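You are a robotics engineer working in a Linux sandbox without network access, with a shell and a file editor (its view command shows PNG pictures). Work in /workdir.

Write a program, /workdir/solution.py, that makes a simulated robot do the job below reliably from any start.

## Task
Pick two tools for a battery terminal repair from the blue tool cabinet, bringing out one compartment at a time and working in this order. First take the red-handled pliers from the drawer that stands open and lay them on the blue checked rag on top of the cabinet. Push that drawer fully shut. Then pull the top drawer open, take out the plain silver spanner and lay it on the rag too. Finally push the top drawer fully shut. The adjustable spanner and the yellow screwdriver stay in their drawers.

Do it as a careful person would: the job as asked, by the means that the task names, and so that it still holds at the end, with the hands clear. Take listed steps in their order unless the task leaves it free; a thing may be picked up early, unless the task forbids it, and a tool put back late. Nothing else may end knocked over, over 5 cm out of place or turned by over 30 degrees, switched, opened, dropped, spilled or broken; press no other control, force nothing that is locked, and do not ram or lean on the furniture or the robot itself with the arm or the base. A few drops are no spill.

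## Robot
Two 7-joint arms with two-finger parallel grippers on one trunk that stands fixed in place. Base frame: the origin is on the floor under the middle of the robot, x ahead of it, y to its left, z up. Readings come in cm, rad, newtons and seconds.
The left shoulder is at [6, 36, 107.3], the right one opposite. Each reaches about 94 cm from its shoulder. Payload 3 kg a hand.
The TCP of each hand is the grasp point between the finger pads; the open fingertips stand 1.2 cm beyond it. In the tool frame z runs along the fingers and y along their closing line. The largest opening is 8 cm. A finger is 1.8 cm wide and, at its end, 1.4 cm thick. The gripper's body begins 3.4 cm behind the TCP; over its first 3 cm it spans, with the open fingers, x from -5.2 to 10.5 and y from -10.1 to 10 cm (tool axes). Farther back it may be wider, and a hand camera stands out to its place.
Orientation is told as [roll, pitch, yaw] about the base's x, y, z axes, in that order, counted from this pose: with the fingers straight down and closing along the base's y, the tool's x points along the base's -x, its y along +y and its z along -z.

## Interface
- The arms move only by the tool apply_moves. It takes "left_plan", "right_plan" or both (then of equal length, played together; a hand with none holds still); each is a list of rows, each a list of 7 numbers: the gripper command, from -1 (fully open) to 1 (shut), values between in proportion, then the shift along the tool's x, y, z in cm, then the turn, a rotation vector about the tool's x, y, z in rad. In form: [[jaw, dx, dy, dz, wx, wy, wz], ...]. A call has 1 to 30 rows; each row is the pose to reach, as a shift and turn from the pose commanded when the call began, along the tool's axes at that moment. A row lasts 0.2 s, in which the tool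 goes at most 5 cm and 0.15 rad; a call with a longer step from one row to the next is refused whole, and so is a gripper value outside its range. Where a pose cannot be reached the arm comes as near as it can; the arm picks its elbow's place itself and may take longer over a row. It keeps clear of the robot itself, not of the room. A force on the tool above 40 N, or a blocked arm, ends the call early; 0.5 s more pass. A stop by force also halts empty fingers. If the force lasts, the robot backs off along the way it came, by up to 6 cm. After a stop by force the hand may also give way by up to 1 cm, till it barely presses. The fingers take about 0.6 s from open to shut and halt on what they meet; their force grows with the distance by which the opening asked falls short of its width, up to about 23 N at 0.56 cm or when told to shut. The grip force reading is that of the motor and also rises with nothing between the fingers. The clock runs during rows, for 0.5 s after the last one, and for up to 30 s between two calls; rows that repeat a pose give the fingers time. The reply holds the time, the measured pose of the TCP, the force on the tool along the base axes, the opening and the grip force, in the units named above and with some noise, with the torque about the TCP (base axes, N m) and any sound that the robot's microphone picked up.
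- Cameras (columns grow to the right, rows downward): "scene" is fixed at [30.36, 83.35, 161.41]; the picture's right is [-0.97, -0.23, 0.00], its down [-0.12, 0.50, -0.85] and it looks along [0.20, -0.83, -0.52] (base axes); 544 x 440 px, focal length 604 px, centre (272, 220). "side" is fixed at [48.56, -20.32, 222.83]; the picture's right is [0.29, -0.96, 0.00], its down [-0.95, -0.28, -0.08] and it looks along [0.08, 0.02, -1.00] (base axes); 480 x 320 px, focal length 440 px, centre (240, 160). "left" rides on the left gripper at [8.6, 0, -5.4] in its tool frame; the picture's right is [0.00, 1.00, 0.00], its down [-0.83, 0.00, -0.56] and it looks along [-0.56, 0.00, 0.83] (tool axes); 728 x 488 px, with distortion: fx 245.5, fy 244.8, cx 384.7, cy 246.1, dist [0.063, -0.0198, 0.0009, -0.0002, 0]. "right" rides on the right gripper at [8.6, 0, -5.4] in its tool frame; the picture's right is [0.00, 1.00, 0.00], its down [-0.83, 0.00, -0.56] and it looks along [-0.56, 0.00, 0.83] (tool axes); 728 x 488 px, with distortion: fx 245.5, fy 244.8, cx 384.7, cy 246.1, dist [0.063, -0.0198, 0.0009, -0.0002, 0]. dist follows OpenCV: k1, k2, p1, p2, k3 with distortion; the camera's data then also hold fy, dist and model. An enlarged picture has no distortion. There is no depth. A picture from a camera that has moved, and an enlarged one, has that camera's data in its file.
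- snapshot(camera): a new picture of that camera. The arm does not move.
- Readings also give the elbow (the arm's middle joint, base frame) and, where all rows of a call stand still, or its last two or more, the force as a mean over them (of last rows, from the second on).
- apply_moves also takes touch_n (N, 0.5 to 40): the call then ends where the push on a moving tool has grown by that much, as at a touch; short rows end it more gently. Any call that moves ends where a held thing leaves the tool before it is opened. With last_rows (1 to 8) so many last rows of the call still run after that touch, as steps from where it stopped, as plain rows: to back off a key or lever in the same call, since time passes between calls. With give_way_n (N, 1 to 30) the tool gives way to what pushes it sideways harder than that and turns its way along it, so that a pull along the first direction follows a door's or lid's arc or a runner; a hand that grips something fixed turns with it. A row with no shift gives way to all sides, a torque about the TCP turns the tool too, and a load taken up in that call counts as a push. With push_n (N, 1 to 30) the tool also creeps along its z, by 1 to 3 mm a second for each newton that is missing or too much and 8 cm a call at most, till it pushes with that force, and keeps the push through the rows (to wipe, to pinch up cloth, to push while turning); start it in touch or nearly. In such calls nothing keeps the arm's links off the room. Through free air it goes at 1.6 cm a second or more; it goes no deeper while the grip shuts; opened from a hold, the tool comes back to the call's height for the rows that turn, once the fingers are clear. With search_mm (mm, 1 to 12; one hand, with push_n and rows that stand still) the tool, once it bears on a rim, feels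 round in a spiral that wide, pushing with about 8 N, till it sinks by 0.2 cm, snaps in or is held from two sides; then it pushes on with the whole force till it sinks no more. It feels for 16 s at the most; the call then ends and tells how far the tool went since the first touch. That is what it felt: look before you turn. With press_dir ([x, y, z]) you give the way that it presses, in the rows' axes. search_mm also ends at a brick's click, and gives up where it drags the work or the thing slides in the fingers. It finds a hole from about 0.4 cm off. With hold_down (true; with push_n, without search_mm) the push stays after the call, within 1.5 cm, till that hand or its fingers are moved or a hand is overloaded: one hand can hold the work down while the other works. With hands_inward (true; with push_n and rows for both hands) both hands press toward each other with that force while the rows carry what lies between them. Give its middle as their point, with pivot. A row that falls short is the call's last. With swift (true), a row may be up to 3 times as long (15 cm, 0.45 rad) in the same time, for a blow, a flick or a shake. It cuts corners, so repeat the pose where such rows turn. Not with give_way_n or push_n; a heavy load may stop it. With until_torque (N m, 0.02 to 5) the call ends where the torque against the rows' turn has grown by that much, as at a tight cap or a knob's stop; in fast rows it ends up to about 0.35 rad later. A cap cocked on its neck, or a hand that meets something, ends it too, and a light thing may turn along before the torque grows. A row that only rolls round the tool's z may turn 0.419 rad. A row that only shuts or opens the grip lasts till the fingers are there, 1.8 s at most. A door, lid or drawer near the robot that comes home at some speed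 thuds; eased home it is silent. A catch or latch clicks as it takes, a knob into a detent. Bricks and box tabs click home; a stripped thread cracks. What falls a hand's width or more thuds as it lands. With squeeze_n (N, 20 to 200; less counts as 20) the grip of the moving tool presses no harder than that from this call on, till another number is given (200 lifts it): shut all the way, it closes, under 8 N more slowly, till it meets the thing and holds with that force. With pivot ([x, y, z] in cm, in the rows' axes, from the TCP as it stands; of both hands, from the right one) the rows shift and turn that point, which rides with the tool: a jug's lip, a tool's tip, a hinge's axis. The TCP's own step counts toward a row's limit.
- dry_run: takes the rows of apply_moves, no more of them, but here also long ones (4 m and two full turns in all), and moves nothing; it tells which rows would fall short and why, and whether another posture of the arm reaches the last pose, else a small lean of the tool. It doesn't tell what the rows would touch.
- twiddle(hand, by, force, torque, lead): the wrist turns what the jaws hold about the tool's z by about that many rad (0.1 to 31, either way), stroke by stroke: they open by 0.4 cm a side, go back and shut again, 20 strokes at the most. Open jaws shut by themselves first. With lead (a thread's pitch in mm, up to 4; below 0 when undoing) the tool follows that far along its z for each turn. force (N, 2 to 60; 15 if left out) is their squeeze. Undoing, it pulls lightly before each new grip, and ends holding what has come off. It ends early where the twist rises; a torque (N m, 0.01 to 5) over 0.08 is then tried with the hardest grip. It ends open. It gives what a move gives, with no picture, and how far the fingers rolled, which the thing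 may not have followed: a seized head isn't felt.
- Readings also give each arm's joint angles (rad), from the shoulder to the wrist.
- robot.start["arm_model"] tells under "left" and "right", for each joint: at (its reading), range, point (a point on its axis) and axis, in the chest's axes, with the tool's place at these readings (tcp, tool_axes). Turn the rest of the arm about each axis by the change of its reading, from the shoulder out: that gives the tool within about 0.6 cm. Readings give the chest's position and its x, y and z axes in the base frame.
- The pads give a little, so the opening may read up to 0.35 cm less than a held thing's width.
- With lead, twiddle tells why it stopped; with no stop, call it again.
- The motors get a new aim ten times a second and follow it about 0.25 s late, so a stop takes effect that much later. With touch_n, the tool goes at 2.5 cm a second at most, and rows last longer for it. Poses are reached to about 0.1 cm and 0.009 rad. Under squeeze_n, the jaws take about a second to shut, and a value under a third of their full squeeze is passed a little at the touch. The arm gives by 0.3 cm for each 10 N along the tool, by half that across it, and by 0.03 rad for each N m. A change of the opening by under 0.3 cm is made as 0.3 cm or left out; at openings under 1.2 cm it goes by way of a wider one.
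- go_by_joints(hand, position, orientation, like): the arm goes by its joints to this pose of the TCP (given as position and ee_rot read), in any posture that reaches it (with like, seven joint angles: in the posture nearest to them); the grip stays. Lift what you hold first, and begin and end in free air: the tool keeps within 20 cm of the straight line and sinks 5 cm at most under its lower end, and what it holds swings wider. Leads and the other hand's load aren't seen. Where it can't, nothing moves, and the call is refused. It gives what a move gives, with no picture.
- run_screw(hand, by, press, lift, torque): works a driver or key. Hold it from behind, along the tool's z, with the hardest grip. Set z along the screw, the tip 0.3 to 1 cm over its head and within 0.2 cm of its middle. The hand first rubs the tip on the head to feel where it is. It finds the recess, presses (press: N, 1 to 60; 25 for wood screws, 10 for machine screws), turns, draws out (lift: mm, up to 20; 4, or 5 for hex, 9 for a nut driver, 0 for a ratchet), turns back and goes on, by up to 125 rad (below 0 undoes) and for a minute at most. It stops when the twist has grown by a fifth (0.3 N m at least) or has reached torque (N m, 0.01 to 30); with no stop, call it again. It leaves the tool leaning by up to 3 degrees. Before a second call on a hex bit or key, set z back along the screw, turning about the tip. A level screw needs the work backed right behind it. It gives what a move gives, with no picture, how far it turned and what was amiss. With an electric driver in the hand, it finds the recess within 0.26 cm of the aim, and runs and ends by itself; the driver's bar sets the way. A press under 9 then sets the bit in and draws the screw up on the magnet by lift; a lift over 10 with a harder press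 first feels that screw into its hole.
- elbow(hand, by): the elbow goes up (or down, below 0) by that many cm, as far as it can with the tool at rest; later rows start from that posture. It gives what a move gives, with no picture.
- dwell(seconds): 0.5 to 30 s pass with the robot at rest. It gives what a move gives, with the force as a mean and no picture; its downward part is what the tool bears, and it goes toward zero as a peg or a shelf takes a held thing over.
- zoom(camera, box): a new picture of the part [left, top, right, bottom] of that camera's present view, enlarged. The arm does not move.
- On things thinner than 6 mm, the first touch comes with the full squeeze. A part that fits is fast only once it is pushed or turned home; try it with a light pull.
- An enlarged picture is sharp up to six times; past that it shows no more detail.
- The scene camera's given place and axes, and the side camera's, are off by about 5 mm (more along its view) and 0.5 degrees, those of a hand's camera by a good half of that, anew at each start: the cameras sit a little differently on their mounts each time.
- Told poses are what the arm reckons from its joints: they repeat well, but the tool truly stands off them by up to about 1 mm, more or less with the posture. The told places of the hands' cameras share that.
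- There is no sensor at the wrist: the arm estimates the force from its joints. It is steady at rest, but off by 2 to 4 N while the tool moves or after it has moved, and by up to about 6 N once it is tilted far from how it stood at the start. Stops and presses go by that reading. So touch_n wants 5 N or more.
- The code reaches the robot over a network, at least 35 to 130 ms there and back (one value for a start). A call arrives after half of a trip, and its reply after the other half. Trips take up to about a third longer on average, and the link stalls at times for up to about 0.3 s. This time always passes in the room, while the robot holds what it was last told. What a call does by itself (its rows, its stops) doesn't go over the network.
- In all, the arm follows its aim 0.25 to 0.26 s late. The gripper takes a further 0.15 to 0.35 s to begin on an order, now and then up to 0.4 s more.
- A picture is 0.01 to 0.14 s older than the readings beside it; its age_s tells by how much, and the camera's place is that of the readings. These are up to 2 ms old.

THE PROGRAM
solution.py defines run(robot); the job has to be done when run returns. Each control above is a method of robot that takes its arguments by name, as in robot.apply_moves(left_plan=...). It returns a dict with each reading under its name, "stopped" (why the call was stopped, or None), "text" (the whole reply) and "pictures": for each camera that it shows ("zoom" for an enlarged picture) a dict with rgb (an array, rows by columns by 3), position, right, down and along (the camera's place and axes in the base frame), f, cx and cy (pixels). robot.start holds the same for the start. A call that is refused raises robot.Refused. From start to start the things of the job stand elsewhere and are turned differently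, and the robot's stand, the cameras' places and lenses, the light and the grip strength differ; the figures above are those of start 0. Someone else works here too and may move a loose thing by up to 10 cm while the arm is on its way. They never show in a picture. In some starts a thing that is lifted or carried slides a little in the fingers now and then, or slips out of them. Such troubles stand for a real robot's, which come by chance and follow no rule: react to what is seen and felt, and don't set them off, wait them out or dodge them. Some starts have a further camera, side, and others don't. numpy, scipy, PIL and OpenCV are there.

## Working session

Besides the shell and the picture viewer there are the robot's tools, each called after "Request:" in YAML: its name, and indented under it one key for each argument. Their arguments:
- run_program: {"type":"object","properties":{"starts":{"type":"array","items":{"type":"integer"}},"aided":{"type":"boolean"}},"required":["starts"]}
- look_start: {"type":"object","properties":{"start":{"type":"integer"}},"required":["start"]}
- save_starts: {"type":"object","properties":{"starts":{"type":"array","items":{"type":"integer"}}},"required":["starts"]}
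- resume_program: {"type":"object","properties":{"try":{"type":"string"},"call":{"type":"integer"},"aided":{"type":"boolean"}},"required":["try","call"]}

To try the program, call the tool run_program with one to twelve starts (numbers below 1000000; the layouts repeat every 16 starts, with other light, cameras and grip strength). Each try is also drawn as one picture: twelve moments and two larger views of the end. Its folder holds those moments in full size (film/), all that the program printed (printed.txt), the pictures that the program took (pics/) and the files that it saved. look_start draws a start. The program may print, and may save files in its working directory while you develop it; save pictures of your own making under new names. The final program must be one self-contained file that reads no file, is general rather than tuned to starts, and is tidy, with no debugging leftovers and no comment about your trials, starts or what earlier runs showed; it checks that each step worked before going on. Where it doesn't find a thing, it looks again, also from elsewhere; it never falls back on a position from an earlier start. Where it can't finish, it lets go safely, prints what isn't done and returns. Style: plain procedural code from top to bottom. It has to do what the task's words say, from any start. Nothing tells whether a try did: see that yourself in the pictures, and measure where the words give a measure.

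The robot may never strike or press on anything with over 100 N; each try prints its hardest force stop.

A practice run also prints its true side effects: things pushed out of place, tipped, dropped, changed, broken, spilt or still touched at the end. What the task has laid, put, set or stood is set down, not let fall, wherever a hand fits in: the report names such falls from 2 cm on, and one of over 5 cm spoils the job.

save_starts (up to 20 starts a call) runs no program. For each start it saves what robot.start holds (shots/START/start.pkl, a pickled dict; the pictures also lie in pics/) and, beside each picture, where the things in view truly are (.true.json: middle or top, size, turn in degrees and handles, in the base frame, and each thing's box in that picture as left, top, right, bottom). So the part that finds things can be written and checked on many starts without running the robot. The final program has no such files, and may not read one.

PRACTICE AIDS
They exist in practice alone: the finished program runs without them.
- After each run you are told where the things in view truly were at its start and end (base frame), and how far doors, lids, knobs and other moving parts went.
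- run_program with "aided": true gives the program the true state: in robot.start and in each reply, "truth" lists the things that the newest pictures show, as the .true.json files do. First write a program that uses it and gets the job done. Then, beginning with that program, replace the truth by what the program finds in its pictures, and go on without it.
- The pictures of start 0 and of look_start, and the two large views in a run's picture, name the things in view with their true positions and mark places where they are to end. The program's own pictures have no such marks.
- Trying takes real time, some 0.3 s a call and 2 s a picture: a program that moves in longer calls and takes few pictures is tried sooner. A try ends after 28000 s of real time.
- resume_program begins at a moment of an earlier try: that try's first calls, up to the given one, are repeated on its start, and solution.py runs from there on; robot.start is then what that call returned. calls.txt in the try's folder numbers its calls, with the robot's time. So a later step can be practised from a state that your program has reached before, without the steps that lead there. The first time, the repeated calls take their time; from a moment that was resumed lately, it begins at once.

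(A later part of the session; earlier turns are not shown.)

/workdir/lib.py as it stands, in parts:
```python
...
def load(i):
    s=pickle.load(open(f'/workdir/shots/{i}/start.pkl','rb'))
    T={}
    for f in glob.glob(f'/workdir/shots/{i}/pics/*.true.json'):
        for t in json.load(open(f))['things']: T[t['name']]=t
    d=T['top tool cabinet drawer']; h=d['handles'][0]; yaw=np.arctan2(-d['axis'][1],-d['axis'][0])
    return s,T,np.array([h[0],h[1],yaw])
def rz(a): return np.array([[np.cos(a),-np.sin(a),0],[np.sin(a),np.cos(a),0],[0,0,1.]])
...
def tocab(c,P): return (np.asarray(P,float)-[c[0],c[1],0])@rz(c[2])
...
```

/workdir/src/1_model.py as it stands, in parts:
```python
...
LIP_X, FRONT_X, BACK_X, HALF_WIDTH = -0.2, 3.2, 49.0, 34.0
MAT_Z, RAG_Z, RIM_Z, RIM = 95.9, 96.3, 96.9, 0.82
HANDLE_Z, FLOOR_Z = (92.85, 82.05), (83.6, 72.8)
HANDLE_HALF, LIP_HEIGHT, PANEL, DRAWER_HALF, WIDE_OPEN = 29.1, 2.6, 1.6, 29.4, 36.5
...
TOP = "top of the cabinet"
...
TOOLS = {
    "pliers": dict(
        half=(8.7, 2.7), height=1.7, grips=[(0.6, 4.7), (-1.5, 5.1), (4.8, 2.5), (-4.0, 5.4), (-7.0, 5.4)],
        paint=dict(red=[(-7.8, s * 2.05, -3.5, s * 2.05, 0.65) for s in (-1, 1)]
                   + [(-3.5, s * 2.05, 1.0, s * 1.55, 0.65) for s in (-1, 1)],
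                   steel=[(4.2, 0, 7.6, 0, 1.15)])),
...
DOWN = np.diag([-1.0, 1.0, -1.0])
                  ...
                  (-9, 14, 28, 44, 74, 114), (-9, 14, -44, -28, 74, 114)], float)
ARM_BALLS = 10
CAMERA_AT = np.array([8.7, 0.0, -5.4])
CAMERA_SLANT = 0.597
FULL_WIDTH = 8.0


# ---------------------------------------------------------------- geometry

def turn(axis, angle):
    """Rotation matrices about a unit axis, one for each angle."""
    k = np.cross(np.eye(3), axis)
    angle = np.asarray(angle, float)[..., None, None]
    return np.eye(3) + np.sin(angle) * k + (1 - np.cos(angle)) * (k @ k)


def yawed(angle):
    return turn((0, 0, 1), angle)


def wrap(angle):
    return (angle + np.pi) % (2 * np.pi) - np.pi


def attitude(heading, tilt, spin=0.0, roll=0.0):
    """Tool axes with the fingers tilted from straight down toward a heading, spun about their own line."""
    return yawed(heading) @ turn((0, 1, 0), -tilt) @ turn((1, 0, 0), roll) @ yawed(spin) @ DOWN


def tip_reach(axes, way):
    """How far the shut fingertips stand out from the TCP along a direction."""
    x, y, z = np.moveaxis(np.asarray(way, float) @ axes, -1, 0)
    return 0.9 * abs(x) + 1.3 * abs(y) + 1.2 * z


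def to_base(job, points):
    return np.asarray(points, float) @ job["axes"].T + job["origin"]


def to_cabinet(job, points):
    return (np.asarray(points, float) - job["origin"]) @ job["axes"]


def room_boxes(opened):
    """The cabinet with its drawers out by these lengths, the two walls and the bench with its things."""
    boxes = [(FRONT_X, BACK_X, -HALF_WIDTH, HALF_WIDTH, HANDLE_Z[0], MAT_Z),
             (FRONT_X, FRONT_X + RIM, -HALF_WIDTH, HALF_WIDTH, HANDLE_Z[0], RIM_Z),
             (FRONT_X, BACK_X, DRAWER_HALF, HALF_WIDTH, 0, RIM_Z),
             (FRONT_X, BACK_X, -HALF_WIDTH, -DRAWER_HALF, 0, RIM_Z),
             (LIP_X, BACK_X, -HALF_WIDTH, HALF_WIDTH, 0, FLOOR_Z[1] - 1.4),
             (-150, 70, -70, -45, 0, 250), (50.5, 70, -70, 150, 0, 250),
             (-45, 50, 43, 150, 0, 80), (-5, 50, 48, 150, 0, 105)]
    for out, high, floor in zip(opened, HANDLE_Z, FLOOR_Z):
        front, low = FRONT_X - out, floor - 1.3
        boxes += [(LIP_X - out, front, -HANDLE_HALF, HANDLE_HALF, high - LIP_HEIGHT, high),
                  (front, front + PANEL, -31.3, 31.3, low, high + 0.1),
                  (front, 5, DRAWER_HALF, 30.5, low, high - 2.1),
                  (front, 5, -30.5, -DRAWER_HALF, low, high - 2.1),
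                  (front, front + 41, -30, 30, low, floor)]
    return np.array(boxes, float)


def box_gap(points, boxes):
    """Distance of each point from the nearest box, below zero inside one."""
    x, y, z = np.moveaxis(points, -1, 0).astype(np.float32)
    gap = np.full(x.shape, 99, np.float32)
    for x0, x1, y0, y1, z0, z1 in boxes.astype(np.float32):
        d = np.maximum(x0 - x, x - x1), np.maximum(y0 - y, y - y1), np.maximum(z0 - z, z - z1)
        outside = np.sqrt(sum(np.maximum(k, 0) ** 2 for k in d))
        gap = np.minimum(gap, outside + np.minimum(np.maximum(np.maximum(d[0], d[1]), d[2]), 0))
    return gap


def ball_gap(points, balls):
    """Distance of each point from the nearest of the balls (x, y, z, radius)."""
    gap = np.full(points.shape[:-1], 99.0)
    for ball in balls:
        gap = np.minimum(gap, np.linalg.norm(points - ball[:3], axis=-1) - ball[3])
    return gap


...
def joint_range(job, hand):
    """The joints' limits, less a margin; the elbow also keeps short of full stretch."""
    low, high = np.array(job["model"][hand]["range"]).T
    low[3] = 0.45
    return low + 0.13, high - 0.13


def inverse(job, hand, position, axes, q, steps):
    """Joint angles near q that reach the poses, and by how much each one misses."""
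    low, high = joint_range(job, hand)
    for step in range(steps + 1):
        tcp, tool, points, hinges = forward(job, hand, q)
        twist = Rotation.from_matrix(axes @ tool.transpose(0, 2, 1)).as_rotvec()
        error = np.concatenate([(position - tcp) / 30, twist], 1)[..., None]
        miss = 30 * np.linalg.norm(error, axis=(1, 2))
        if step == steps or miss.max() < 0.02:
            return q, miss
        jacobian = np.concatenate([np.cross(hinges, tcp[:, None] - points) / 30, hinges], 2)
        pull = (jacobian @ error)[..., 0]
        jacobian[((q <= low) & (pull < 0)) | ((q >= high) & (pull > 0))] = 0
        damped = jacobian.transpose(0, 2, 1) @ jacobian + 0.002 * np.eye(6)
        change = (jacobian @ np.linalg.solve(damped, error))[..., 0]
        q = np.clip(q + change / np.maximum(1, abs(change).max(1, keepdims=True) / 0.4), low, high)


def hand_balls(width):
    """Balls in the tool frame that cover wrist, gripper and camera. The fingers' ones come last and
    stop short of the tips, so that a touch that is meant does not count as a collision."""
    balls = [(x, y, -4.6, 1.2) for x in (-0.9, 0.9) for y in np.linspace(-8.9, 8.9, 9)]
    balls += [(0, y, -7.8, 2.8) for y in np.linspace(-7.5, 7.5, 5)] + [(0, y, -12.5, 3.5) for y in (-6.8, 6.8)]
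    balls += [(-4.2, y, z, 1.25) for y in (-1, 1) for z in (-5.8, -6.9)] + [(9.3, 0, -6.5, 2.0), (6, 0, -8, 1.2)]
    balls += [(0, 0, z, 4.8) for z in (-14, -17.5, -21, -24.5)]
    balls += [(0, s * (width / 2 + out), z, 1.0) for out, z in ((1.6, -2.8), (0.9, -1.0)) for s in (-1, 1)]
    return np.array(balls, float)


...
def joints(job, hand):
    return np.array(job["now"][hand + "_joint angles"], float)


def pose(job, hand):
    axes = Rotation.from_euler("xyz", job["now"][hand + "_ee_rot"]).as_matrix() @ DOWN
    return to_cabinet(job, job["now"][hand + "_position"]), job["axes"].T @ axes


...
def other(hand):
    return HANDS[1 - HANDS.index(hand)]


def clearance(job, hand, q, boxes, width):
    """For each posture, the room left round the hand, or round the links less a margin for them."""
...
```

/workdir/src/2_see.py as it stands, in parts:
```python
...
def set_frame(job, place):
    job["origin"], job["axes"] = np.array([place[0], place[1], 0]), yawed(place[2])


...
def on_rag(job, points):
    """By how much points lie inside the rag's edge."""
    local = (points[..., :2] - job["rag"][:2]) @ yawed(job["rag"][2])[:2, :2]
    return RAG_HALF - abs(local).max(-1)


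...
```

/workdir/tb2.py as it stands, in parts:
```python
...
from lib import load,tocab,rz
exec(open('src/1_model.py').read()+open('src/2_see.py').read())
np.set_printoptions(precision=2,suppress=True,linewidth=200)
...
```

```bash
cd /workdir && python3 -c "
from lib import *
s,T,c=load(0)
m=s['arm_model']['right']
for k,v in m.items(): print(k,v)
for i in range(16):
    s,T,c=load(i);P=T['pliers'];print(i,c,tocab(c,P['centre']),round(P['yaw']-np.degrees(c[2])),tocab(c,[6,-36,107]),np.array(s['left_joint angles']),np.array(s['right_joint angles']))
"; cat runs/003_start0/printed.txt | cut -c1-260 | sed -n 1,70p
```

```text
at [-0.0665, -0.30613, -0.02042, 2.10487, -0.00628, 1.34303, -0.08709]
range [[-2.86234, 2.86234], [-1.72788, 1.72788], [-2.86234, 2.86234], [0.10472, 3.03687], [-2.86234, 2.86234], [-0.57596, 3.12414], [-3.64774, 2.07694]]
point [[6.0, -36.0, 0.0], [6.0, -36.0, 0.0], [-3.5, -35.37, 30.13], [4.33, -36.06, 32.62], [43.46, -39.43, 31.98], [43.46, -39.43, 31.98], [52.23, -40.17, 21.27]]
axis [[0.0, 0.0, 1.0], [0.0665, 0.9978, 0.0], [-0.3007, 0.02, 0.9535], [0.0859, 0.9963, 0.0062], [0.9707, -0.0823, -0.226], [0.0845, 0.9964, 0.0001], [-0.0002, 0.0001, -1.0]]
slides [False, False, False, False, False, False, False]
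tcp [52.22, -40.17, 11.27]
tool_axes [[-1.0, -0.0025, 0.0002], [-0.0025, 1.0, 0.0001], [-0.0002, 0.0001, -1.0]]
0 [ 59.3 -18.   -0. ] [-6.7 11.8 73.7] 158 [-53.3 -18.  107. ] [ 0.59 -0.01  0.11  1.74  0.    1.41  0.71] [-0.07 -0.3  -0.02  2.1  -0.01  1.34 -0.09]
1 [ 69.3 -13.   -0. ] [-4.9 14.8 73.7] -135 [-63.3 -23.  107. ] [ 0.34 -0.02  0.09  1.65  0.    1.51  0.43] [-0.02 -0.42  0.08  2.07  0.03  1.49  0.06]
2 [59.3 -8.  -0. ] [-13.2  23.   73.7] 136 [-53.3 -28.  107. ] [ 0.21 -0.16  0.15  2.    0.02  1.3   0.35] [ 0.07 -0.58  0.08  2.34  0.04  1.38  0.13]
3 [69.3 -8.  -0. ] [-4.7  5.6 73.7] -29 [-63.3 -28.  107. ] [ 0.32  0.05  0.07  1.77 -0.    1.32  0.39] [ 0.1  -0.26  0.1   1.89  0.02  1.51  0.19]
4 [69.3 -8.  -0. ] [-19.    4.2  73.7] -65 [-63.3 -28.  107. ] [ 0.23  0.2   0.08  1.53 -0.02  1.42  0.32] [ 0.   -0.28 -0.02  2.02 -0.01  1.4  -0.02]
5 [ 69.3 -13.   -0. ] [-1.8  7.4 73.7] -73 [-63.3 -23.  107. ] [ 0.49 -0.03  0.08  1.8   0.    1.37  0.58] [ 0.01 -0.68  0.06  2.36  0.03  1.46  0.05]
6 [ 64.3 -13.   -0. ] [-11.5  17.8  73.7] 42 [-58.3 -23.  107. ] [ 0.44 -0.03  0.13  1.71  0.    1.47  0.56] [ 0.04 -0.63  0.08  2.33  0.05  1.44  0.1 ]
7 [69.3 -8.  -0. ] [ 0.4 11.1 73.7] -48 [-63.3 -28.  107. ] [ 0.2   0.24  0.08  1.4  -0.02  1.5   0.28] [-0.01 -0.24  0.07  2.06  0.02  1.32  0.05]
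8 [59.3 -8.  -0. ] [-7.2 13.8 73.7] -16 [-53.3 -28.  107. ] [ 0.24  0.18  0.09  1.64 -0.02  1.32  0.33] [ 0.11 -0.44  0.12  2.23  0.05  1.35  0.21]
9 [59.3 -8.  -0. ] [-18.   13.5  73.7] 123 [-53.3 -28.  107. ] [ 0.68 -0.46  0.15  2.26  0.07  1.34  0.79] [ 0.07 -0.52  0.08  2.22  0.04  1.44  0.14]
10 [69.3 -8.  -0. ] [-11.6  17.   73.7] 116 [-63.3 -28.  107. ] [ 0.43 -0.21  0.13  1.89  0.03  1.46  0.55] [ 0.1  -0.31  0.08  2.17  0.03  1.28  0.17]
11 [59.3 -8.  -0. ] [-6.1 16.1 73.7] 150 [-53.3 -28.  107. ] [0.33 0.   0.09 1.64 0.   1.5  0.41] [ 0.01 -0.35  0.08  2.09  0.03  1.4   0.08]
12 [59.3 -8.  -0. ] [-2.6  4.5 73.7] 15 [-53.3 -28.  107. ] [ 0.4  -0.14  0.11  1.89  0.02  1.39  0.51] [ 0.   -0.34  0.08  2.18  0.03  1.3   0.07]
13 [69.3 -8.  -0. ] [ 2.5 21.1 73.7] 36 [-63.3 -28.  107. ] [ 0.31  0.01  0.08  1.81 -0.    1.33  0.39] [ 0.09 -0.25  0.07  2.06  0.02  1.33  0.15]
14 [61.7  43.4   0.79] [-17.25   6.93  73.7 ] 59 [-95.53 -16.76 107.  ] [-0.26 -0.69 -0.09  2.34 -0.05  1.49 -0.32] [ 0.65  0.05  0.09  1.57 -0.    1.52  0.74]
15 [59.3 -8.  -0. ] [-0.7 19.7 73.7] -30 [-53.3 -28.  107. ] [ 0.29 -0.16  0.09  2.03  0.02  1.27  0.38] [ 0.13 -0.46  0.12  2.2   0.05  1.4   0.23]
swing: t=1.9 p=[-17.12  54.03 124.42] z=[-0.01  0.   -1.  ] F=[-0.5  0.6  0.8] w=8.01 g=0.1 q=[ 0.   -0.6   0.    2.2   0.    1.56 -0.  ] stop=None []
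ik [ 0.38 -0.69  0.71  2.79  0.46  0.91  0.69] [0.]
swing: t=3.8 p=[-35.03  12.03 100.03] z=[ 0.09  0.   -1.  ] F=[ 0.3 -0.1  0.1] w=8.01 g=0.1 q=[ 0.4  -0.68  0.7   2.8   0.44  0.9   0.71] stop=None []
glide: t=6.7 p=[-35.09  11.95  80.46] z=[ 0.08 -0.   -1.  ] F=[ 0.3 -0.8 -0.2] w=0.0 g=16.8 q=[ 0.12  0.19  0.72  2.81 -0.95  0.23  1.77] stop=None []
glide: t=8.7 p=[-25.06  11.98  80.4 ] z=[ 0.26 -0.   -0.97] F=[-3.9 -0.8 -5.3] w=0.0 g=17.4 q=[ 0.2   0.28  0.49  2.62 -1.35  0.3   1.96] stop=None []
glide: t=11.9 p=[-9.9  12.07 80.82] z=[ 0.62  0.   -0.79] F=[-2.7 -0.3 -2.2] w=0.0 g=17.2 q=[ 1.74  0.92 -1.13  2.45 -0.75 -0.37  1.79] stop=None []
glide: t=13.6 p=[-4.02 11.88 80.47] z=[ 0.62 -0.01 -0.79] F=[-3.2  1.   0.5] w=0.0 g=17.3 q=[ 1.5   0.88 -0.99  2.32 -0.68 -0.3   1.6 ] stop=None []
glide: t=15.4 p=[-3.52 11.91 80.47] z=[ 0.61 -0.   -0.79] F=[-3.2 -1.4 -1.9] w=0.0 g=17.4 q=[ 1.48  0.87 -0.98  2.3  -0.69 -0.3   1.6 ] stop=None []
[('second tool cabinet drawer', 1.75), ('top tool cabinet drawer', 0.0), ('third tool cabinet drawer', 0.0), ('fourth tool cabinet drawer', 0.0), ('digital scale tare button', -0.0)]
glide: t=17.1 p=[-2.83 12.01 80.45] z=[ 0.62  0.   -0.78] F=[-1.   0.8 -1.9] w=0.0 g=17.0 q=[ 1.46  0.88 -0.97  2.28 -0.68 -0.31  1.6 ] stop=None ['heard: click']
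[('second tool cabinet drawer', 0.0), ('top tool cabinet drawer', 0.0), ('third tool cabinet drawer', 0.0), ('fourth tool cabinet drawer', 0.0), ('digital scale tare button', -0.0)]
glide: t=18.9 p=[-2.29 12.03 80.49] z=[ 0.61  0.   -0.79] F=[-1.   0.1 -1.2] w=0.0 g=17.3 q=[ 1.43  0.87 -0.95  2.26 -0.69 -0.29  1.59] stop=None []
[('second tool cabinet drawer', 0.0), ('top tool cabinet drawer', 0.0), ('third tool cabinet drawer', 0.0), ('fourth tool cabinet drawer', 0.0), ('digital scale tare button', -0.0)]
glide: t=20.7 p=[-1.77 11.99 80.57] z=[ 0.61  0.   -0.79] F=[-5.8 -2.3  0.2] w=0.0 g=17.7 q=[ 1.41  0.86 -0.94  2.25 -0.7  -0.28  1.58] stop=None []
[('second tool cabinet drawer', -0.0), ('top tool cabinet drawer', 0.0), ('third tool cabinet drawer', 0.0), ('fourth tool cabinet drawer', 0.0), ('digital scale tare button', -0.0)]
glide: t=22.4 p=[-1.77 11.99 80.56] z=[ 0.61 -0.   -0.79] F=[-21.3  -6.3   3.4] w=0.0 g=17.0 q=[ 1.41  0.86 -0.94  2.25 -0.7  -0.28  1.57] stop=None []
[('second tool cabinet drawer', -0.0), ('top tool cabinet drawer', 0.0), ('third tool cabinet drawer', 0.0), ('fourth tool cabinet drawer', 0.0), ('digital scale tare button', -0.0)]
glide: t=23.9 p=[-1.76 12.06 80.53] z=[ 0.61 -0.   -0.79] F=[-1.7  1.3 -2.1] w=0.7 g=2.2 q=[ 1.4   0.86 -0.93  2.25 -0.7  -0.27  1.57] stop=stopped in row 5 (right hand): the force on the tool passed its limit at 42 N (the readings are from after the stop); th
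glide: t=27.2 p=[-13.84   9.95 100.05] z=[ 0.61 -0.   -0.79] F=[ 0.   0.3 -1.4] w=8.01 g=0.0 q=[ 2.84  0.37 -2.2   2.69 -0.59  0.18  1.24] stop=None ['stops so far: 1, the hardest at 42 N']
ik [ 0.9   0.45  0.07  2.31 -1.99  1.44  1.21] [0.]
swing: t=32.4 p=[-7.95 17.01 91.49] z=[ 0.98 -0.18 -0.  ] F=[-2.3  1.2 -3.4] w=8.01 g=0.0 q=[ 0.89  0.45  0.08  2.31 -1.98  1.44  1.2 ] stop=None ['stops so far: 1, the hardest at 42 N']
glide: t=34.8 p=[ 1.32 17.   91.55] z=[ 0.99 -0.17  0.01] F=[-1.6  1.7 -3.7] w=6.01 g=0.0 q=[ 0.8   0.55  0.01  2.11 -2.12  1.32  1.16] stop=None ['stops so far: 1, the hardest at 42 N']
glide: t=36.7 p=[ 1.49 17.01 92.18] z=[ 0.98 -0.17  0.01] F=[-4.6 -2.5 11.2] w=1.22 g=23.4 q=[ 0.79  0.54  0.01  2.11 -2.11  1.32  1.16] stop=None ['stops so far: 1, the hardest at 42 N']
glide: t=38.6 p=[ 1.42 17.01 92.19] z=[ 0.98 -0.18  0.01] F=[ 7.4  2.2 22.3] w=1.22 g=23.1 q=[ 0.8   0.54  0.01  2.11 -2.11  1.32  1.16] stop=None ['stops so far: 1, the hardest at 42 N']
[('second tool cabinet drawer', -0.0), ('top tool cabinet drawer', 0.08), ('third tool cabinet drawer', 0.0), ('digital scale tare button', -0.0), ('fourth tool cabinet drawer', 0.0)]
glide: t=40.7 p=[ 0.41 17.   92.21] z=[ 0.98 -0.18  0.02] F=[ 0.3  2.1 -2.4] w=1.22 g=23.0 q=[ 0.81  0.53  0.02  2.14 -2.1   1.34  1.16] stop=stopped in row 8 (right hand): the force on the tool passed its limit at 44 N (the readings are from after the stop); 
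[('second tool cabinet drawer', -0.0), ('top tool cabinet drawer', 1.08), ('third tool cabinet drawer', 0.0), ('digital scale tare button', -0.0), ('fourth tool cabinet drawer', 0.0)]
glide: t=42.8 p=[-0.77 17.   92.22] z=[ 0.98 -0.18  0.01] F=[ 2.2 -0.4 12.8] w=1.22 g=22.9 q=[ 0.81  0.52  0.03  2.17 -2.09  1.36  1.17] stop=None ['stops so far: 2, the hardest at 44 N']
[('second tool cabinet drawer', -0.0), ('top tool cabinet drawer', 2.28), ('third tool cabinet drawer', 0.0), ('digital scale tare button', -0.0)]
glide: t=44.4 p=[-2.84 17.   92.19] z=[ 0.98 -0.18  0.  ] F=[ 2.9 -1.8 27. ] w=1.25 g=23.2 q=[ 0.83  0.49  0.04  2.21 -2.06  1.38  1.18] stop=None ['stops so far: 2, the hardest at 44 N']
[('second tool cabinet drawer', -0.0), ('top tool cabinet drawer', 4.32), ('third tool cabinet drawer', 0.0), ('digital scale tare button', -0.0)]
glide: t=46.0 p=[-6.21 16.99 92.17] z=[ 0.98 -0.17  0.01] F=[-3.8  2.7 -3.1] w=1.22 g=23.6 q=[ 0.86  0.45  0.07  2.29 -2.02  1.43  1.19] stop=stopped in row 6 (right hand): the force on the tool passed its limit at 46 N (the readings are from after the stop); 
[('second tool cabinet drawer', -0.0), ('top tool cabinet drawer', 7.71), ('third tool cabinet drawer', 0.0), ('digital scale tare button', -0.0)]
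glide: t=49.8 p=[-19.65  16.93  92.21] z=[ 0.98 -0.17  0.01] F=[ 1.8 -0.6 12.3] w=1.22 g=23.0 q=[ 1.    0.35  0.23  2.49 -1.77  1.6   1.25] stop=None ['stops so far: 3, the hardest at 46 N']
[('second tool cabinet drawer', -0.0), ('top tool cabinet drawer', 21.17)]
glide: t=53.8 p=[-33.86  16.93  92.2 ] z=[ 0.98 -0.18  0.  ] F=[ 3.7 -8.4 35.4] w=1.25 g=22.8 q=[ 1.18  0.34  0.43  2.54 -1.42  1.76  1.31] stop=None ['stops so far: 3, the hardest at 46 N']
[('second tool cabinet drawer', -0.0), ('top tool cabinet drawer', 35.39)]
glide: t=54.6 p=[-33.86  16.93  92.09] z=[ 0.98 -0.18  0.  ] F=[-1.1  2.  -3.8] w=5.25 g=0.0 q=[ 1.18  0.34  0.42  2.54 -1.42  1.76  1.31] stop=stopped in row 2 (right hand): the force on the tool passed its limit at 51 N (the readings are from after the stop)
glide: t=56.7 p=[-40.    17.   105.09] z=[ 0.99 -0.17 -0.  ] F=[ 0.   1.3 -3.8] w=6.03 g=0.0 q=[ 1.23 -0.08  0.56  2.61 -1.22  1.76  0.99] stop=None ['stops so far: 4, the hardest at 51 N']
ik [ 0.19 -0.12  0.41  2.04  0.24  1.51  0.54] [0.]
swing: t=59.5 p=[-17.94  12.   112.06] z=[-0.34  0.   -0.94] F=[ 0.5 -0.5  0.5] w=6.03 g=0.0 q=[ 0.26 -0.12  0.34  2.04  0.23  1.51  0.55] stop=None ['stops so far: 4, the hardest at 51 N']
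glide: t=60.8 p=[-18.08  11.99 111.95] z=[-0.34 -0.   -0.94] F=[ 0.5 -0.6  0.4] w=8.01 g=0.0 q=[ 0.27 -0.12  0.34  2.04  0.23  1.51  0.54] stop=None ['stops so far: 4, the hardest at 51 N']
[{'name': 'pliers', 'centre': [82.7, -6.2, 73.7], 'size': [17.3, 4.0, 1.6], 'yaw': 158.0, 'tilt': 1, 'foot_top_z': [72.7, 74.6], 'handles': [[86.2, -8.4, 73.6]]}, {'name': 'blue checked rag', 'centre': [84.2, -22.2, 96.3], 'corners': [[96.5, -33.4, 96.3], [95.
(485, 728, 3) {'position': array([ 34.92,  -5.97, 119.91]), 'right': array([-0.,  1., -0.]), 'down': array([0.97, 0.  , 0.25]), 'along': array([ 0.25, -0.  , -0.97]), 'f': 503.6, 'cx': 372.8, 'cy': 334.1, 'age_s': 0.036}
```

```bash
cd /workdir && python3 - <<'EOF'
import re
p='src/1_model.py';s=open(p).read()
old=s[s.index('def tip_reach'):s.index('def to_base')]
new='''def station(position, axes):
    """A pose as one array: the tool's three axes and then the TCP, as columns."""
    return np.column_stack([axes, position])


def shifted(pose, shift):
    return station(pose[:, 3] + shift, pose[:, :3])


def steps_between(start, end, length, angle):
    """Even steps from one pose up to another, of at most this length and angle; also for stacks of poses."""
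    shift = end[..., 3:] - start[..., 3:]
    twist = Rotation.from_matrix(end[..., :3] @ np.swapaxes(start[..., :3], -1, -2)).as_rotvec()
    count = int(max(np.linalg.norm(shift, axis=-2).max() / length, np.linalg.norm(twist, axis=-1).max() / angle)) + 1
    return [np.concatenate([Rotation.from_rotvec(twist * part).as_matrix() @ start[..., :3],
                            start[..., 3:] + shift * part], -1) for part in np.arange(1, count + 1) / count]


def leading_tip(axes, way):
    """From the TCP to the spot of the shut fingertips that stands out most along a direction."""
    return axes @ ((0.9, 1.3, 1.2) * np.clip(8 * (np.asarray(way, float) @ axes), (-1, -1, 1), 1))


def outline(name, place):
    """Points (x, y) round a tool that lies at a place (x, y, yaw)."""
    u, v = TOOLS[name]["half"]
    points = np.array(list(product(np.linspace(-u, u, 7), (-v, v))))
    return place[:2] + points @ yawed(place[2])[:2, :2].T


'''
s=s.replace(old,new)
s=s.replace('''def attitude(heading, tilt, spin=0.0, roll=0.0):
    """Tool axes with the fingers tilted from straight down toward a heading, spun about their own line."""
    return yawed(heading) @ turn((0, 1, 0), -tilt) @ turn((1, 0, 0), roll) @ yawed(spin) @ DOWN''','''def attitude(heading, tilt, spin):
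    """Tool axes with the fingers tilted from straight down toward a heading and spun about their own line.
    The camera trails with no spin and leads with half a turn."""
    return Rotation.from_euler("zyz", (spin, -tilt, heading)).as_matrix() @ DOWN''')
s=s.replace('''    return to_cabinet(job, job["now"][hand + "_position"]), job["axes"].T @ axes''','''    return station(to_cabinet(job, job["now"][hand + "_position"]), job["axes"].T @ axes)''')
s=s.replace("def pose(job, hand):","def hand_pose(job, hand):")
old=s[s.index('def box_gap'):s.index('def ball_gap')]
s=s.replace(old,'''def obstacles(job, opened):
    """The room's boxes, and a row of small ones over each tool that is to be left alone."""
    boxes = list(room_boxes(opened))
    for name, (where, place) in job["lying"].items():
        (u, v), floor = TOOLS[name]["half"], surface(where)
        for along in np.linspace(v - u, u - v, 7):
            x, y = place[0] + along * np.cos(place[2]), place[1] + along * np.sin(place[2])
            boxes.append((x - v, x + v, y - v, y + v, floor, floor + TOOLS[name]["height"] + 0.6))
    return np.array(boxes)


'''+old)
s=s.replace('''def room_boxes(opened):''','''def surface(where):
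    return RAG_Z if where == TOP else FLOOR_Z[where]


def room_boxes(opened):''')
s=s.replace('''def inverse(job, hand, position, axes, q, steps):''','''def inverse(job, hand, poses, q, steps):''')
s=s.replace('''axes @ tool.transpose(0, 2, 1)).as_rotvec()
        error = np.concatenate([(position - tcp)''','''poses[..., :3] @ tool.transpose(0, 2, 1)).as_rotvec()
        error = np.concatenate([(poses[..., 3] - tcp)''')
s=s.replace('''def hand_balls(width):''','''def within_reach(job, hand, poses):
    """Whether the wrist would lie within the arm's length for all of these poses."""
    shoulder = to_cabinet(job, job["chest"] + job["model"][hand]["point"][1])
    span = poses[..., 3] - WRIST_BACK * poses[..., 2] - shoulder
    along = np.sum(span * poses[..., 2], -1)
    across = np.sqrt(np.sum(span ** 2, -1) - along ** 2)
    return bool(np.all(np.hypot(along, across - WRIST_SIDE) < ARM_LENGTH))


def hand_balls(width):''')
s=s.replace("ARM_BALLS = 10\n","ARM_LENGTH, WRIST_BACK, WRIST_SIDE = 71.7, 20.7, 8.8\nARM_BALLS = 10\n")
open(p,'w').write(s)
EOF
cat > src/3_plan.py <<'EOF'


# ---------------------------------------------------------------- planning

def rehearse(job, options, width, openings):
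    """Follows the options' ways with the arm's model from several postures. Gives the least cost, its
    option and its first posture. `openings` tells how far the drawers stand out at each station."""
    hand, seeds = job["hand"], 8
    low, high = joint_range(job, hand)
    ways = np.repeat([option["way"] for option in options], seeds, 0)
    q = job["dice"].uniform(*LIKELY_POSTURES, (len(ways), 7))
    q[::seeds] = joints(job, hand)
    first, miss = inverse(job, hand, ways[:, 0], q, 25)
    cost = np.repeat([option["cost"] for option in options], seeds) + 0.12 * abs(first - joints(job, hand)).sum(1)
    q, slack = first.copy(), np.full(len(ways), 9.0)
    gap = clearance(job, hand, q, obstacles(job, openings[0]), width) - 1.5
    alive = np.flatnonzero((miss < 0.1) & (gap > 0))
    for k in range(1, ways.shape[1]):
        if len(alive) == 0:
            break
        steps = np.zeros_like(ways[:, 0], shape=(0, *ways[:, 0].shape))
        steps = steps_between(ways[:, k - 1], ways[:, k], 5, 0.25)
        for poses, opened in zip(steps, np.linspace(openings[k - 1], openings[k], len(steps) + 1)[1:]):
            new, miss = inverse(job, hand, poses[alive], q[alive], 6)
            swing = abs(new - q[alive])
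            q[alive] = new
            cost[alive] += 0.12 * swing.sum(1) + np.maximum(swing.max(1) - 0.3, 0) * 4
            gap[alive] = np.minimum(gap[alive], clearance(job, hand, new, obstacles(job, opened), width))
            slack[alive] = np.minimum(slack[alive], np.minimum(new - low, high - new).min(1))
            alive = alive[(miss < 0.15) & (gap[alive] > 0.2) & (swing.max(1) < 0.7)]
            if len(alive) == 0:
                break
    if len(alive) == 0:
        return np.inf, None, None
    cost += 2 * np.maximum(1.2 - gap, 0) + 4 * np.maximum(0.25 - slack, 0)
    best = alive[cost[alive].argmin()]
    return cost[best], options[best // seeds], first[best]


def choose(job, options, width, openings=None):
    """The best option that the working arm can carry out, with its first posture; None if there is none."""
    options = [option for option in options if within_reach(job, job["hand"], np.array(option["way"]))]
    options.sort(key=lambda option: option["cost"])
    least, chosen = np.inf, None
    for first in range(0, len(options), 100):
        batch = options[first:first + 100]
        if batch[0]["cost"] + 2.5 > least:
            break
        cost, option, posture = rehearse(job, batch, width, openings or [job["opened"]] * len(batch[0]["way"]))
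        if cost < least:
            least, chosen = cost, dict(option, posture=posture, total=cost)
    return chosen


def look_options(target, slant, side):
    """Poses from which the hand's camera looks at a point, best with this slant and from this side."""
    options = []
    for heading, lean, distance, spin in product(np.arange(-1.2, 1.21, 0.3), (-0.15, 0, 0.2, 0.4), (35, 42), (0, np.pi)):
        axes = attitude(heading, slant + lean - np.cos(spin) * CAMERA_SLANT, spin)
        camera = target - distance * attitude(heading, slant + lean, 0)[:, 2]
        cost = 2 * abs(heading - side) + 4 * abs(lean) + 0.1 * (distance - 35)
        options.append(dict(cost=cost, way=[station(camera - axes @ CAMERA_AT, axes)]))
    return options


def push_options(job, drawer, target):
    """Ways for the shut fingertips to move a drawer: in by its handle, or out from behind its front."""
    out = job["opened"][drawer]
    if target < out:
        way, face, tilts = 1, LIP_X, [(0.2, 0.7), (0.5, 0.8), (0.8, 0.8), (0.8, 1.2), (1.2, 1.2), (1.5, 1.5)]
    else:
        way, face, tilts = -1, FRONT_X + PANEL, [(0, 0), (-0.25, -0.25)]
    options = []
    for y, heading, (tilt0, tilt1), spin in product(range(-20, 21, 8), np.arange(-0.9, 0.91, 0.3), tilts, QUARTERS):
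        start, end = (station((face - x, y, HANDLE_Z[drawer] - 1.3) - leading_tip(axes, (way, 0, 0)), axes)
                      for x, axes in ((out, attitude(heading, tilt0, spin)), (target, attitude(heading, tilt1, spin))))
        near, off = shifted(start, (-2.5 * way, 0, 0)), shifted(end, (-4 * way, 0, 0))
        options.append(dict(cost=0.02 * abs(y) + 0.5 * abs(heading) + 0.5 * (tilt1 - tilt0), way=[
            shifted(near, (0, 0, 9)), near, start, end, off, shifted(off, (-4 * way, 0, 8))]))
    return options


def pull_options(job, target):
    """Ways to pinch the top drawer's handle from above and below, and to pull it out this far."""
    options = []
    for y, heading, spin in product(range(-20, 21, 5), np.arange(-0.45, 0.46, 0.15), QUARTERS[1::2]):
        axes = attitude(heading, np.pi / 2, spin)
        shut = np.array([FRONT_X - 0.5 - leading_tip(axes, (1, 0, 0))[0], y, HANDLE_Z[0] - 0.7])
        start, end = (station(shut - (x, 0, 0), axes) for x in (job["opened"][0], target))
        off = shifted(end, (-5, 0, 0))
        options.append(dict(cost=0.02 * abs(y) + 2 * abs(heading), way=[
            shifted(start, (-8, 0, 0)), start, end, off, shifted(off, (0, 0, 10))]))
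    return options


def resting_places(job, name):
    """Places (x, y, yaw) for a tool, each with a cost: side by side on the rag and pointing away from
    the arm, or as a stopover on the bare top."""
    shoulder = to_cabinet(job, job["chest"] + job["model"][job["hand"]]["point"][1])
    away = job["rag"][:2] - shoulder[:2]
    yaw = min(job["rag"][2] + QUARTERS, key=lambda angle: abs(wrap(angle - np.arctan2(away[1], away[0]))))
    along, across = yawed(yaw)[:2, :2].T
    across = across * np.sign(across @ away)
    others = [outline(*(other_name, place)) for other_name, (where, place) in job["lying"].items() if where == TOP]
    places = []
    for depth, lane in product((-4.5, -3.4, -2.3, 0), np.arange(-8, 8.1, 1.5)):
        place = np.r_[job["rag"][:2] + depth * along + lane * across, yaw]
        margin = on_rag(job, outline(name, place)).min()
        cost = 0.12 * abs(lane - (4.5 if others else -5)) + 0.3 * max(2.5 - margin, 0) + 1.2 * max(0.8 - margin, 0)
        if margin > -1.5 and (others or abs(lane) > 1.5):
            places.append((cost, place))
    for y in range(-27, 28, 6):
        place = np.array([FRONT_X + 12.5, y, 0])
        if on_rag(job, outline(name, place)).max() < -1.5:
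            places.append((STOPOVER + 0.02 * abs(y - shoulder[1]), place))
    return sorted((entry for entry in places if all(
        np.linalg.norm(outline(name, entry[1])[:, None] - points, axis=-1).min() > 3 for points in others)),
        key=lambda entry: entry[0])


def grasp_at(place, floor, hold):
    """The pose that holds a tool lying at a place, with the fingertips just off the surface."""
    axes = attitude(place[2] + hold["facing"], hold["tilt"], hold["spin"])
    spot = place[:2] + hold["u"] * np.array([np.cos(place[2]), np.sin(place[2])])
    return station(np.r_[spot, floor + 0.1 - leading_tip(axes, (0, 0, -1))[2]], axes)


def carry_way(name, where, place, hold, goal):
    """The stations of a pick, a carry round the top handle and a set-down, by their names."""
    grasp = grasp_at(place + (0, 0, 0), surface(where), hold)
    laid = grasp_at(goal - (0, 0, hold["facing"]), RAG_Z, hold)
    grasp[:, :3] = yawed(hold["skew"]) @ grasp[:, :3]
    balls = hand_balls(FULL_WIDTH)
    lead = max(np.max(balls[:, :3] @ grasp[0, :3] + balls[:, 3]) + grasp[0, 3], outline(name, place)[:, 0].max())
    back = 0 if where == TOP else min(LIP_X - 2.5 - lead, 0)
    rise = laid[2, 3] + CARRY_HEIGHT - grasp[2, 3]
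    near = shifted(grasp, (0, 0, 2.3))
    ready = shifted(near, -6 * grasp[:, 2])
    high = shifted(grasp, (back, 0, rise))
    over = shifted(laid, (0, 0, CARRY_HEIGHT))
    return dict(entry=shifted(ready, (min(back, 0), 0, max(rise - 5, 2))), ready=ready, near=near, grasp=grasp,
                lifted=near, clear=shifted(grasp, (back, 0, min(rise, 6))), high=high,
                turned=station(high[:, 3], laid[:, :3]), over=over, laid=laid, off=over,
                gone=shifted(over, -6 * laid[:, 2]))


def carry_options(job, name, where, place):
    """Ways to bring a tool to the rag, or nearer to that. The hand leans the same at both ends."""
    goals, options = resting_places(job, name), []
    leans = [(0, 0), (0.25, 0), (0, np.pi), (0.2, np.pi), (0.35, np.pi), (0.47, np.pi), (0.58, np.pi)]
    for (rank, (u, width)), facing, (tilt, spin) in product(enumerate(TOOLS[name]["grips"]), (0, np.pi), leans):
        hold = dict(u=u, facing=facing, tilt=tilt, spin=spin, width=width, skew=0)
        reached = [(cost, goal) for cost, goal in goals if within_reach(job, job["hand"], np.array(
            [shifted(grasp_at(goal - (0, 0, facing), RAG_Z, hold), (0, 0, CARRY_HEIGHT + 1))]))]
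        picked = [entry for entry in reached if entry[0] < STOPOVER][:6:2] + [e for e in reached if e[0] >= STOPOVER][:1]
        for (cost, goal), skew in product(picked, (0, -0.35, 0.35)):
            stations = carry_way(name, where, place, dict(hold, skew=skew), goal)
            low_end = outline(name, place)[:, 0].min() + stations["clear"][0, 3] - stations["grasp"][0, 3]
            if where == TOP or low_end > min(FRONT_X + PANEL - job["opened"][where] + 0.5, outline(name, place)[:, 0].min() - 0.01):
                options.append(dict(cost=cost + 0.35 * rank + 1.5 * tilt + 6 * abs(skew), hold=dict(hold, skew=skew),
                                    goal=goal, way=list(stations.values())))
    return options
EOF
python3 - <<'EOF'
p='/workdir/src/1_model.py';s=open(p).read()
s=s.replace("FULL_WIDTH = 8.0\n","""FULL_WIDTH = 8.0
LIKELY_POSTURES = (-1.5, -1.0, -1.2, 1.0, -2.2, 0.6, -3.3), (1.5, 1.0, 1.2, 2.7, 2.2, 2.8, 1.8)
QUARTERS = np.arange(4) * np.pi / 2
CARRY_HEIGHT = 3.5
STOPOVER = 6.0
""")
open(p,'w').write(s)
EOF
sed -i '/steps = np.zeros_like/d' src/3_plan.py
cat > tplan.py <<'EOF'
import sys,time
from lib import load,tocab,rz
exec(''.join(open(f'src/{n}.py').read() for n in ['1_model','2_see','3_plan']))
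np.set_printoptions(precision=2,suppress=True,linewidth=200)
def mk(i):
    s,T,c=load(i);s=dict(s)
    job=dict(now=s,model=s['arm_model'],chest=np.array(s['chest position']),opened=[0,30.],mount={},dice=np.random.default_rng(0),rag=np.array([24.9,-4.2,.05]),lying={})
    set_frame(job,c);job['hand']='left' if i%16==14 else 'right'
    s[other(job['hand'])+'_joint angles']=[0,-.6,0,2.2,0,1.55,0]
    P=T['pliers'];a=np.radians(P['yaw']);tp=to_cabinet(job,np.array(P['centre'])+rz(a)@[0,.73,0])
    return job,np.r_[tp[:2],a-c[2]]
def desc(c):
    if c is None: return 'NONE'
    return 'cost %.1f/%.1f %s goal %s q %s'%(c['cost'],c['total'],{k:round(float(v),2) for k,v in c.get('hold',{}).items()},c.get('goal'),c['posture'])
if __name__=='__main__':
  for i in map(int,sys.argv[1:]):
    job,pl=mk(i);job['lying']={'adjustable spanner':(1,np.array([-8.2,-14,4.76]))}
    t=time.time();o=carry_options(job,'pliers',1,pl);t1=time.time();c=choose(job,o,7.5)
    print(i,job['origin'][:2],pl,len(o),desc(c),'%.1f %.1fs'%(t1-t,time.time()-t1),flush=True)
EOF
python3 tplan.py {0..15}
```

```text
0 [ 59.3 -18. ] [-6.97 11.12  2.76] 540 cost 0.4/2.1 {'u': 0.6, 'facing': 3.14, 'tilt': 0.25, 'spin': 0.0, 'width': 4.7, 'skew': 0.0} goal [25.15 -9.19  0.05] q [ 0.85 -0.17 -0.14  2.37 -0.33  0.85  1.3 ] 0.4 1.0s
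1 [ 69.3 -13. ] [-4.38 14.28 -2.36] 315 cost 1.5/3.0 {'u': 4.8, 'facing': 3.14, 'tilt': 0.25, 'spin': 0.0, 'width': 2.5, 'skew': 0.0} goal [22.85 -9.31  0.05] q [ 0.26  0.02  0.33  2.19  0.06  0.69 -0.24] 0.3 0.8s
2 [59.3 -8. ] [-13.71  22.47   2.37] 629 cost 1.0/2.9 {'u': -4.0, 'facing': 0.0, 'tilt': 0.0, 'spin': 0.0, 'width': 5.4, 'skew': 0.0} goal [25.15 -9.19  0.05] q [ 0.6   0.29  0.28  1.76 -0.09  1.1  -1.46] 0.4 0.7s
3 [69.3 -8. ] [-4.35  6.24 -0.51] 304 cost 1.2/3.2 {'u': -1.5, 'facing': 0.0, 'tilt': 0.58, 'spin': 3.14, 'width': 5.1, 'skew': 0.0} goal [25.15 -9.19  0.05] q [ 0.65  0.13  0.13  2.06 -0.75  0.92 -1.4 ] 0.3 1.2s
4 [69.3 -8. ] [-18.34   4.51  -1.13] 404 cost 3.6/5.9 {'u': 4.8, 'facing': 3.14, 'tilt': 0.25, 'spin': 0.0, 'width': 2.5, 'skew': 0.35} goal [22.85 -9.31  0.05] q [ 0.44  0.08  0.    2.03  0.26  1.13 -2.04] 0.3 0.6s
5 [ 69.3 -13. ] [-1.1   7.61 -1.27] 450 NONE 0.3 1.4s
6 [ 64.3 -13. ] [-11.99  18.34   0.73] 577 cost 0.7/2.2 {'u': -1.5, 'facing': 0.0, 'tilt': 0.25, 'spin': 0.0, 'width': 5.1, 'skew': 0.0} goal [25.15 -9.19  0.05] q [ 0.56  0.05  0.17  2.16 -0.01  0.68  0.  ] 0.4 1.0s
7 [69.3 -8. ] [ 0.94 11.59 -0.84] 348 NONE 0.3 1.2s
8 [59.3 -8. ] [-7.   14.5  -0.28] 625 cost 0.4/1.8 {'u': 0.6, 'facing': 0.0, 'tilt': 0.25, 'spin': 0.0, 'width': 4.7, 'skew': 0.0} goal [25.15 -9.19  0.05] q [ 0.91  0.1  -0.05  2.04 -0.28  0.91  1.31] 0.4 1.0s
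9 [59.3 -8. ] [-18.61  13.1    2.15] 756 cost 1.4/2.9 {'u': -7.0, 'facing': 0.0, 'tilt': 0.0, 'spin': 0.0, 'width': 5.4, 'skew': 0.0} goal [25.15 -9.19  0.05] q [ 0.58 -0.05  0.16  2.2   0.01  0.99 -1.41] 0.4 0.7s
10 [69.3 -8. ] [-12.26  16.68   2.02] 396 cost 1.2/3.1 {'u': 0.6, 'facing': 3.14, 'tilt': 0.47, 'spin': 3.14, 'width': 4.7, 'skew': 0.0} goal [22.85 -9.31  0.05] q [ 0.84  0.6   0.07  1.29 -0.46  1.48 -1.03] 0.3 0.9s
11 [59.3 -8. ] [-6.46 15.47  2.62] 548 cost 0.7/2.0 {'u': 4.8, 'facing': 3.14, 'tilt': 0.0, 'spin': 0.0, 'width': 2.5, 'skew': 0.0} goal [25.15 -9.19  0.05] q [ 0.89  0.16 -0.    1.94  0.    1.05  1.41] 0.4 1.0s
12 [59.3 -8. ] [-2.79  5.21  0.26] 621 cost 1.0/2.7 {'u': -4.0, 'facing': 0.0, 'tilt': 0.0, 'spin': 0.0, 'width': 5.4, 'skew': 0.0} goal [25.15 -9.19  0.05] q [ 0.47 -0.13  0.23  2.29  0.04  0.98  0.42] 0.4 0.6s
13 [69.3 -8. ] [ 2.07 21.69  0.63] 316 NONE 0.3 0.8s
14 [61.7 43.4] [-17.88   7.31   1.03] 818 cost 0.9/4.7 {'u': 4.8, 'facing': 3.14, 'tilt': 0.0, 'spin': 0.0, 'width': 2.5, 'skew': 0.0} goal [24.73 -0.7   0.05] q [-0.16 -0.52  0.03  2.66  0.02  1.   -1.47] 0.4 1.3s
15 [59.3 -8. ] [-0.33 20.33 -0.52] 666 NONE 0.4 2.0s
```

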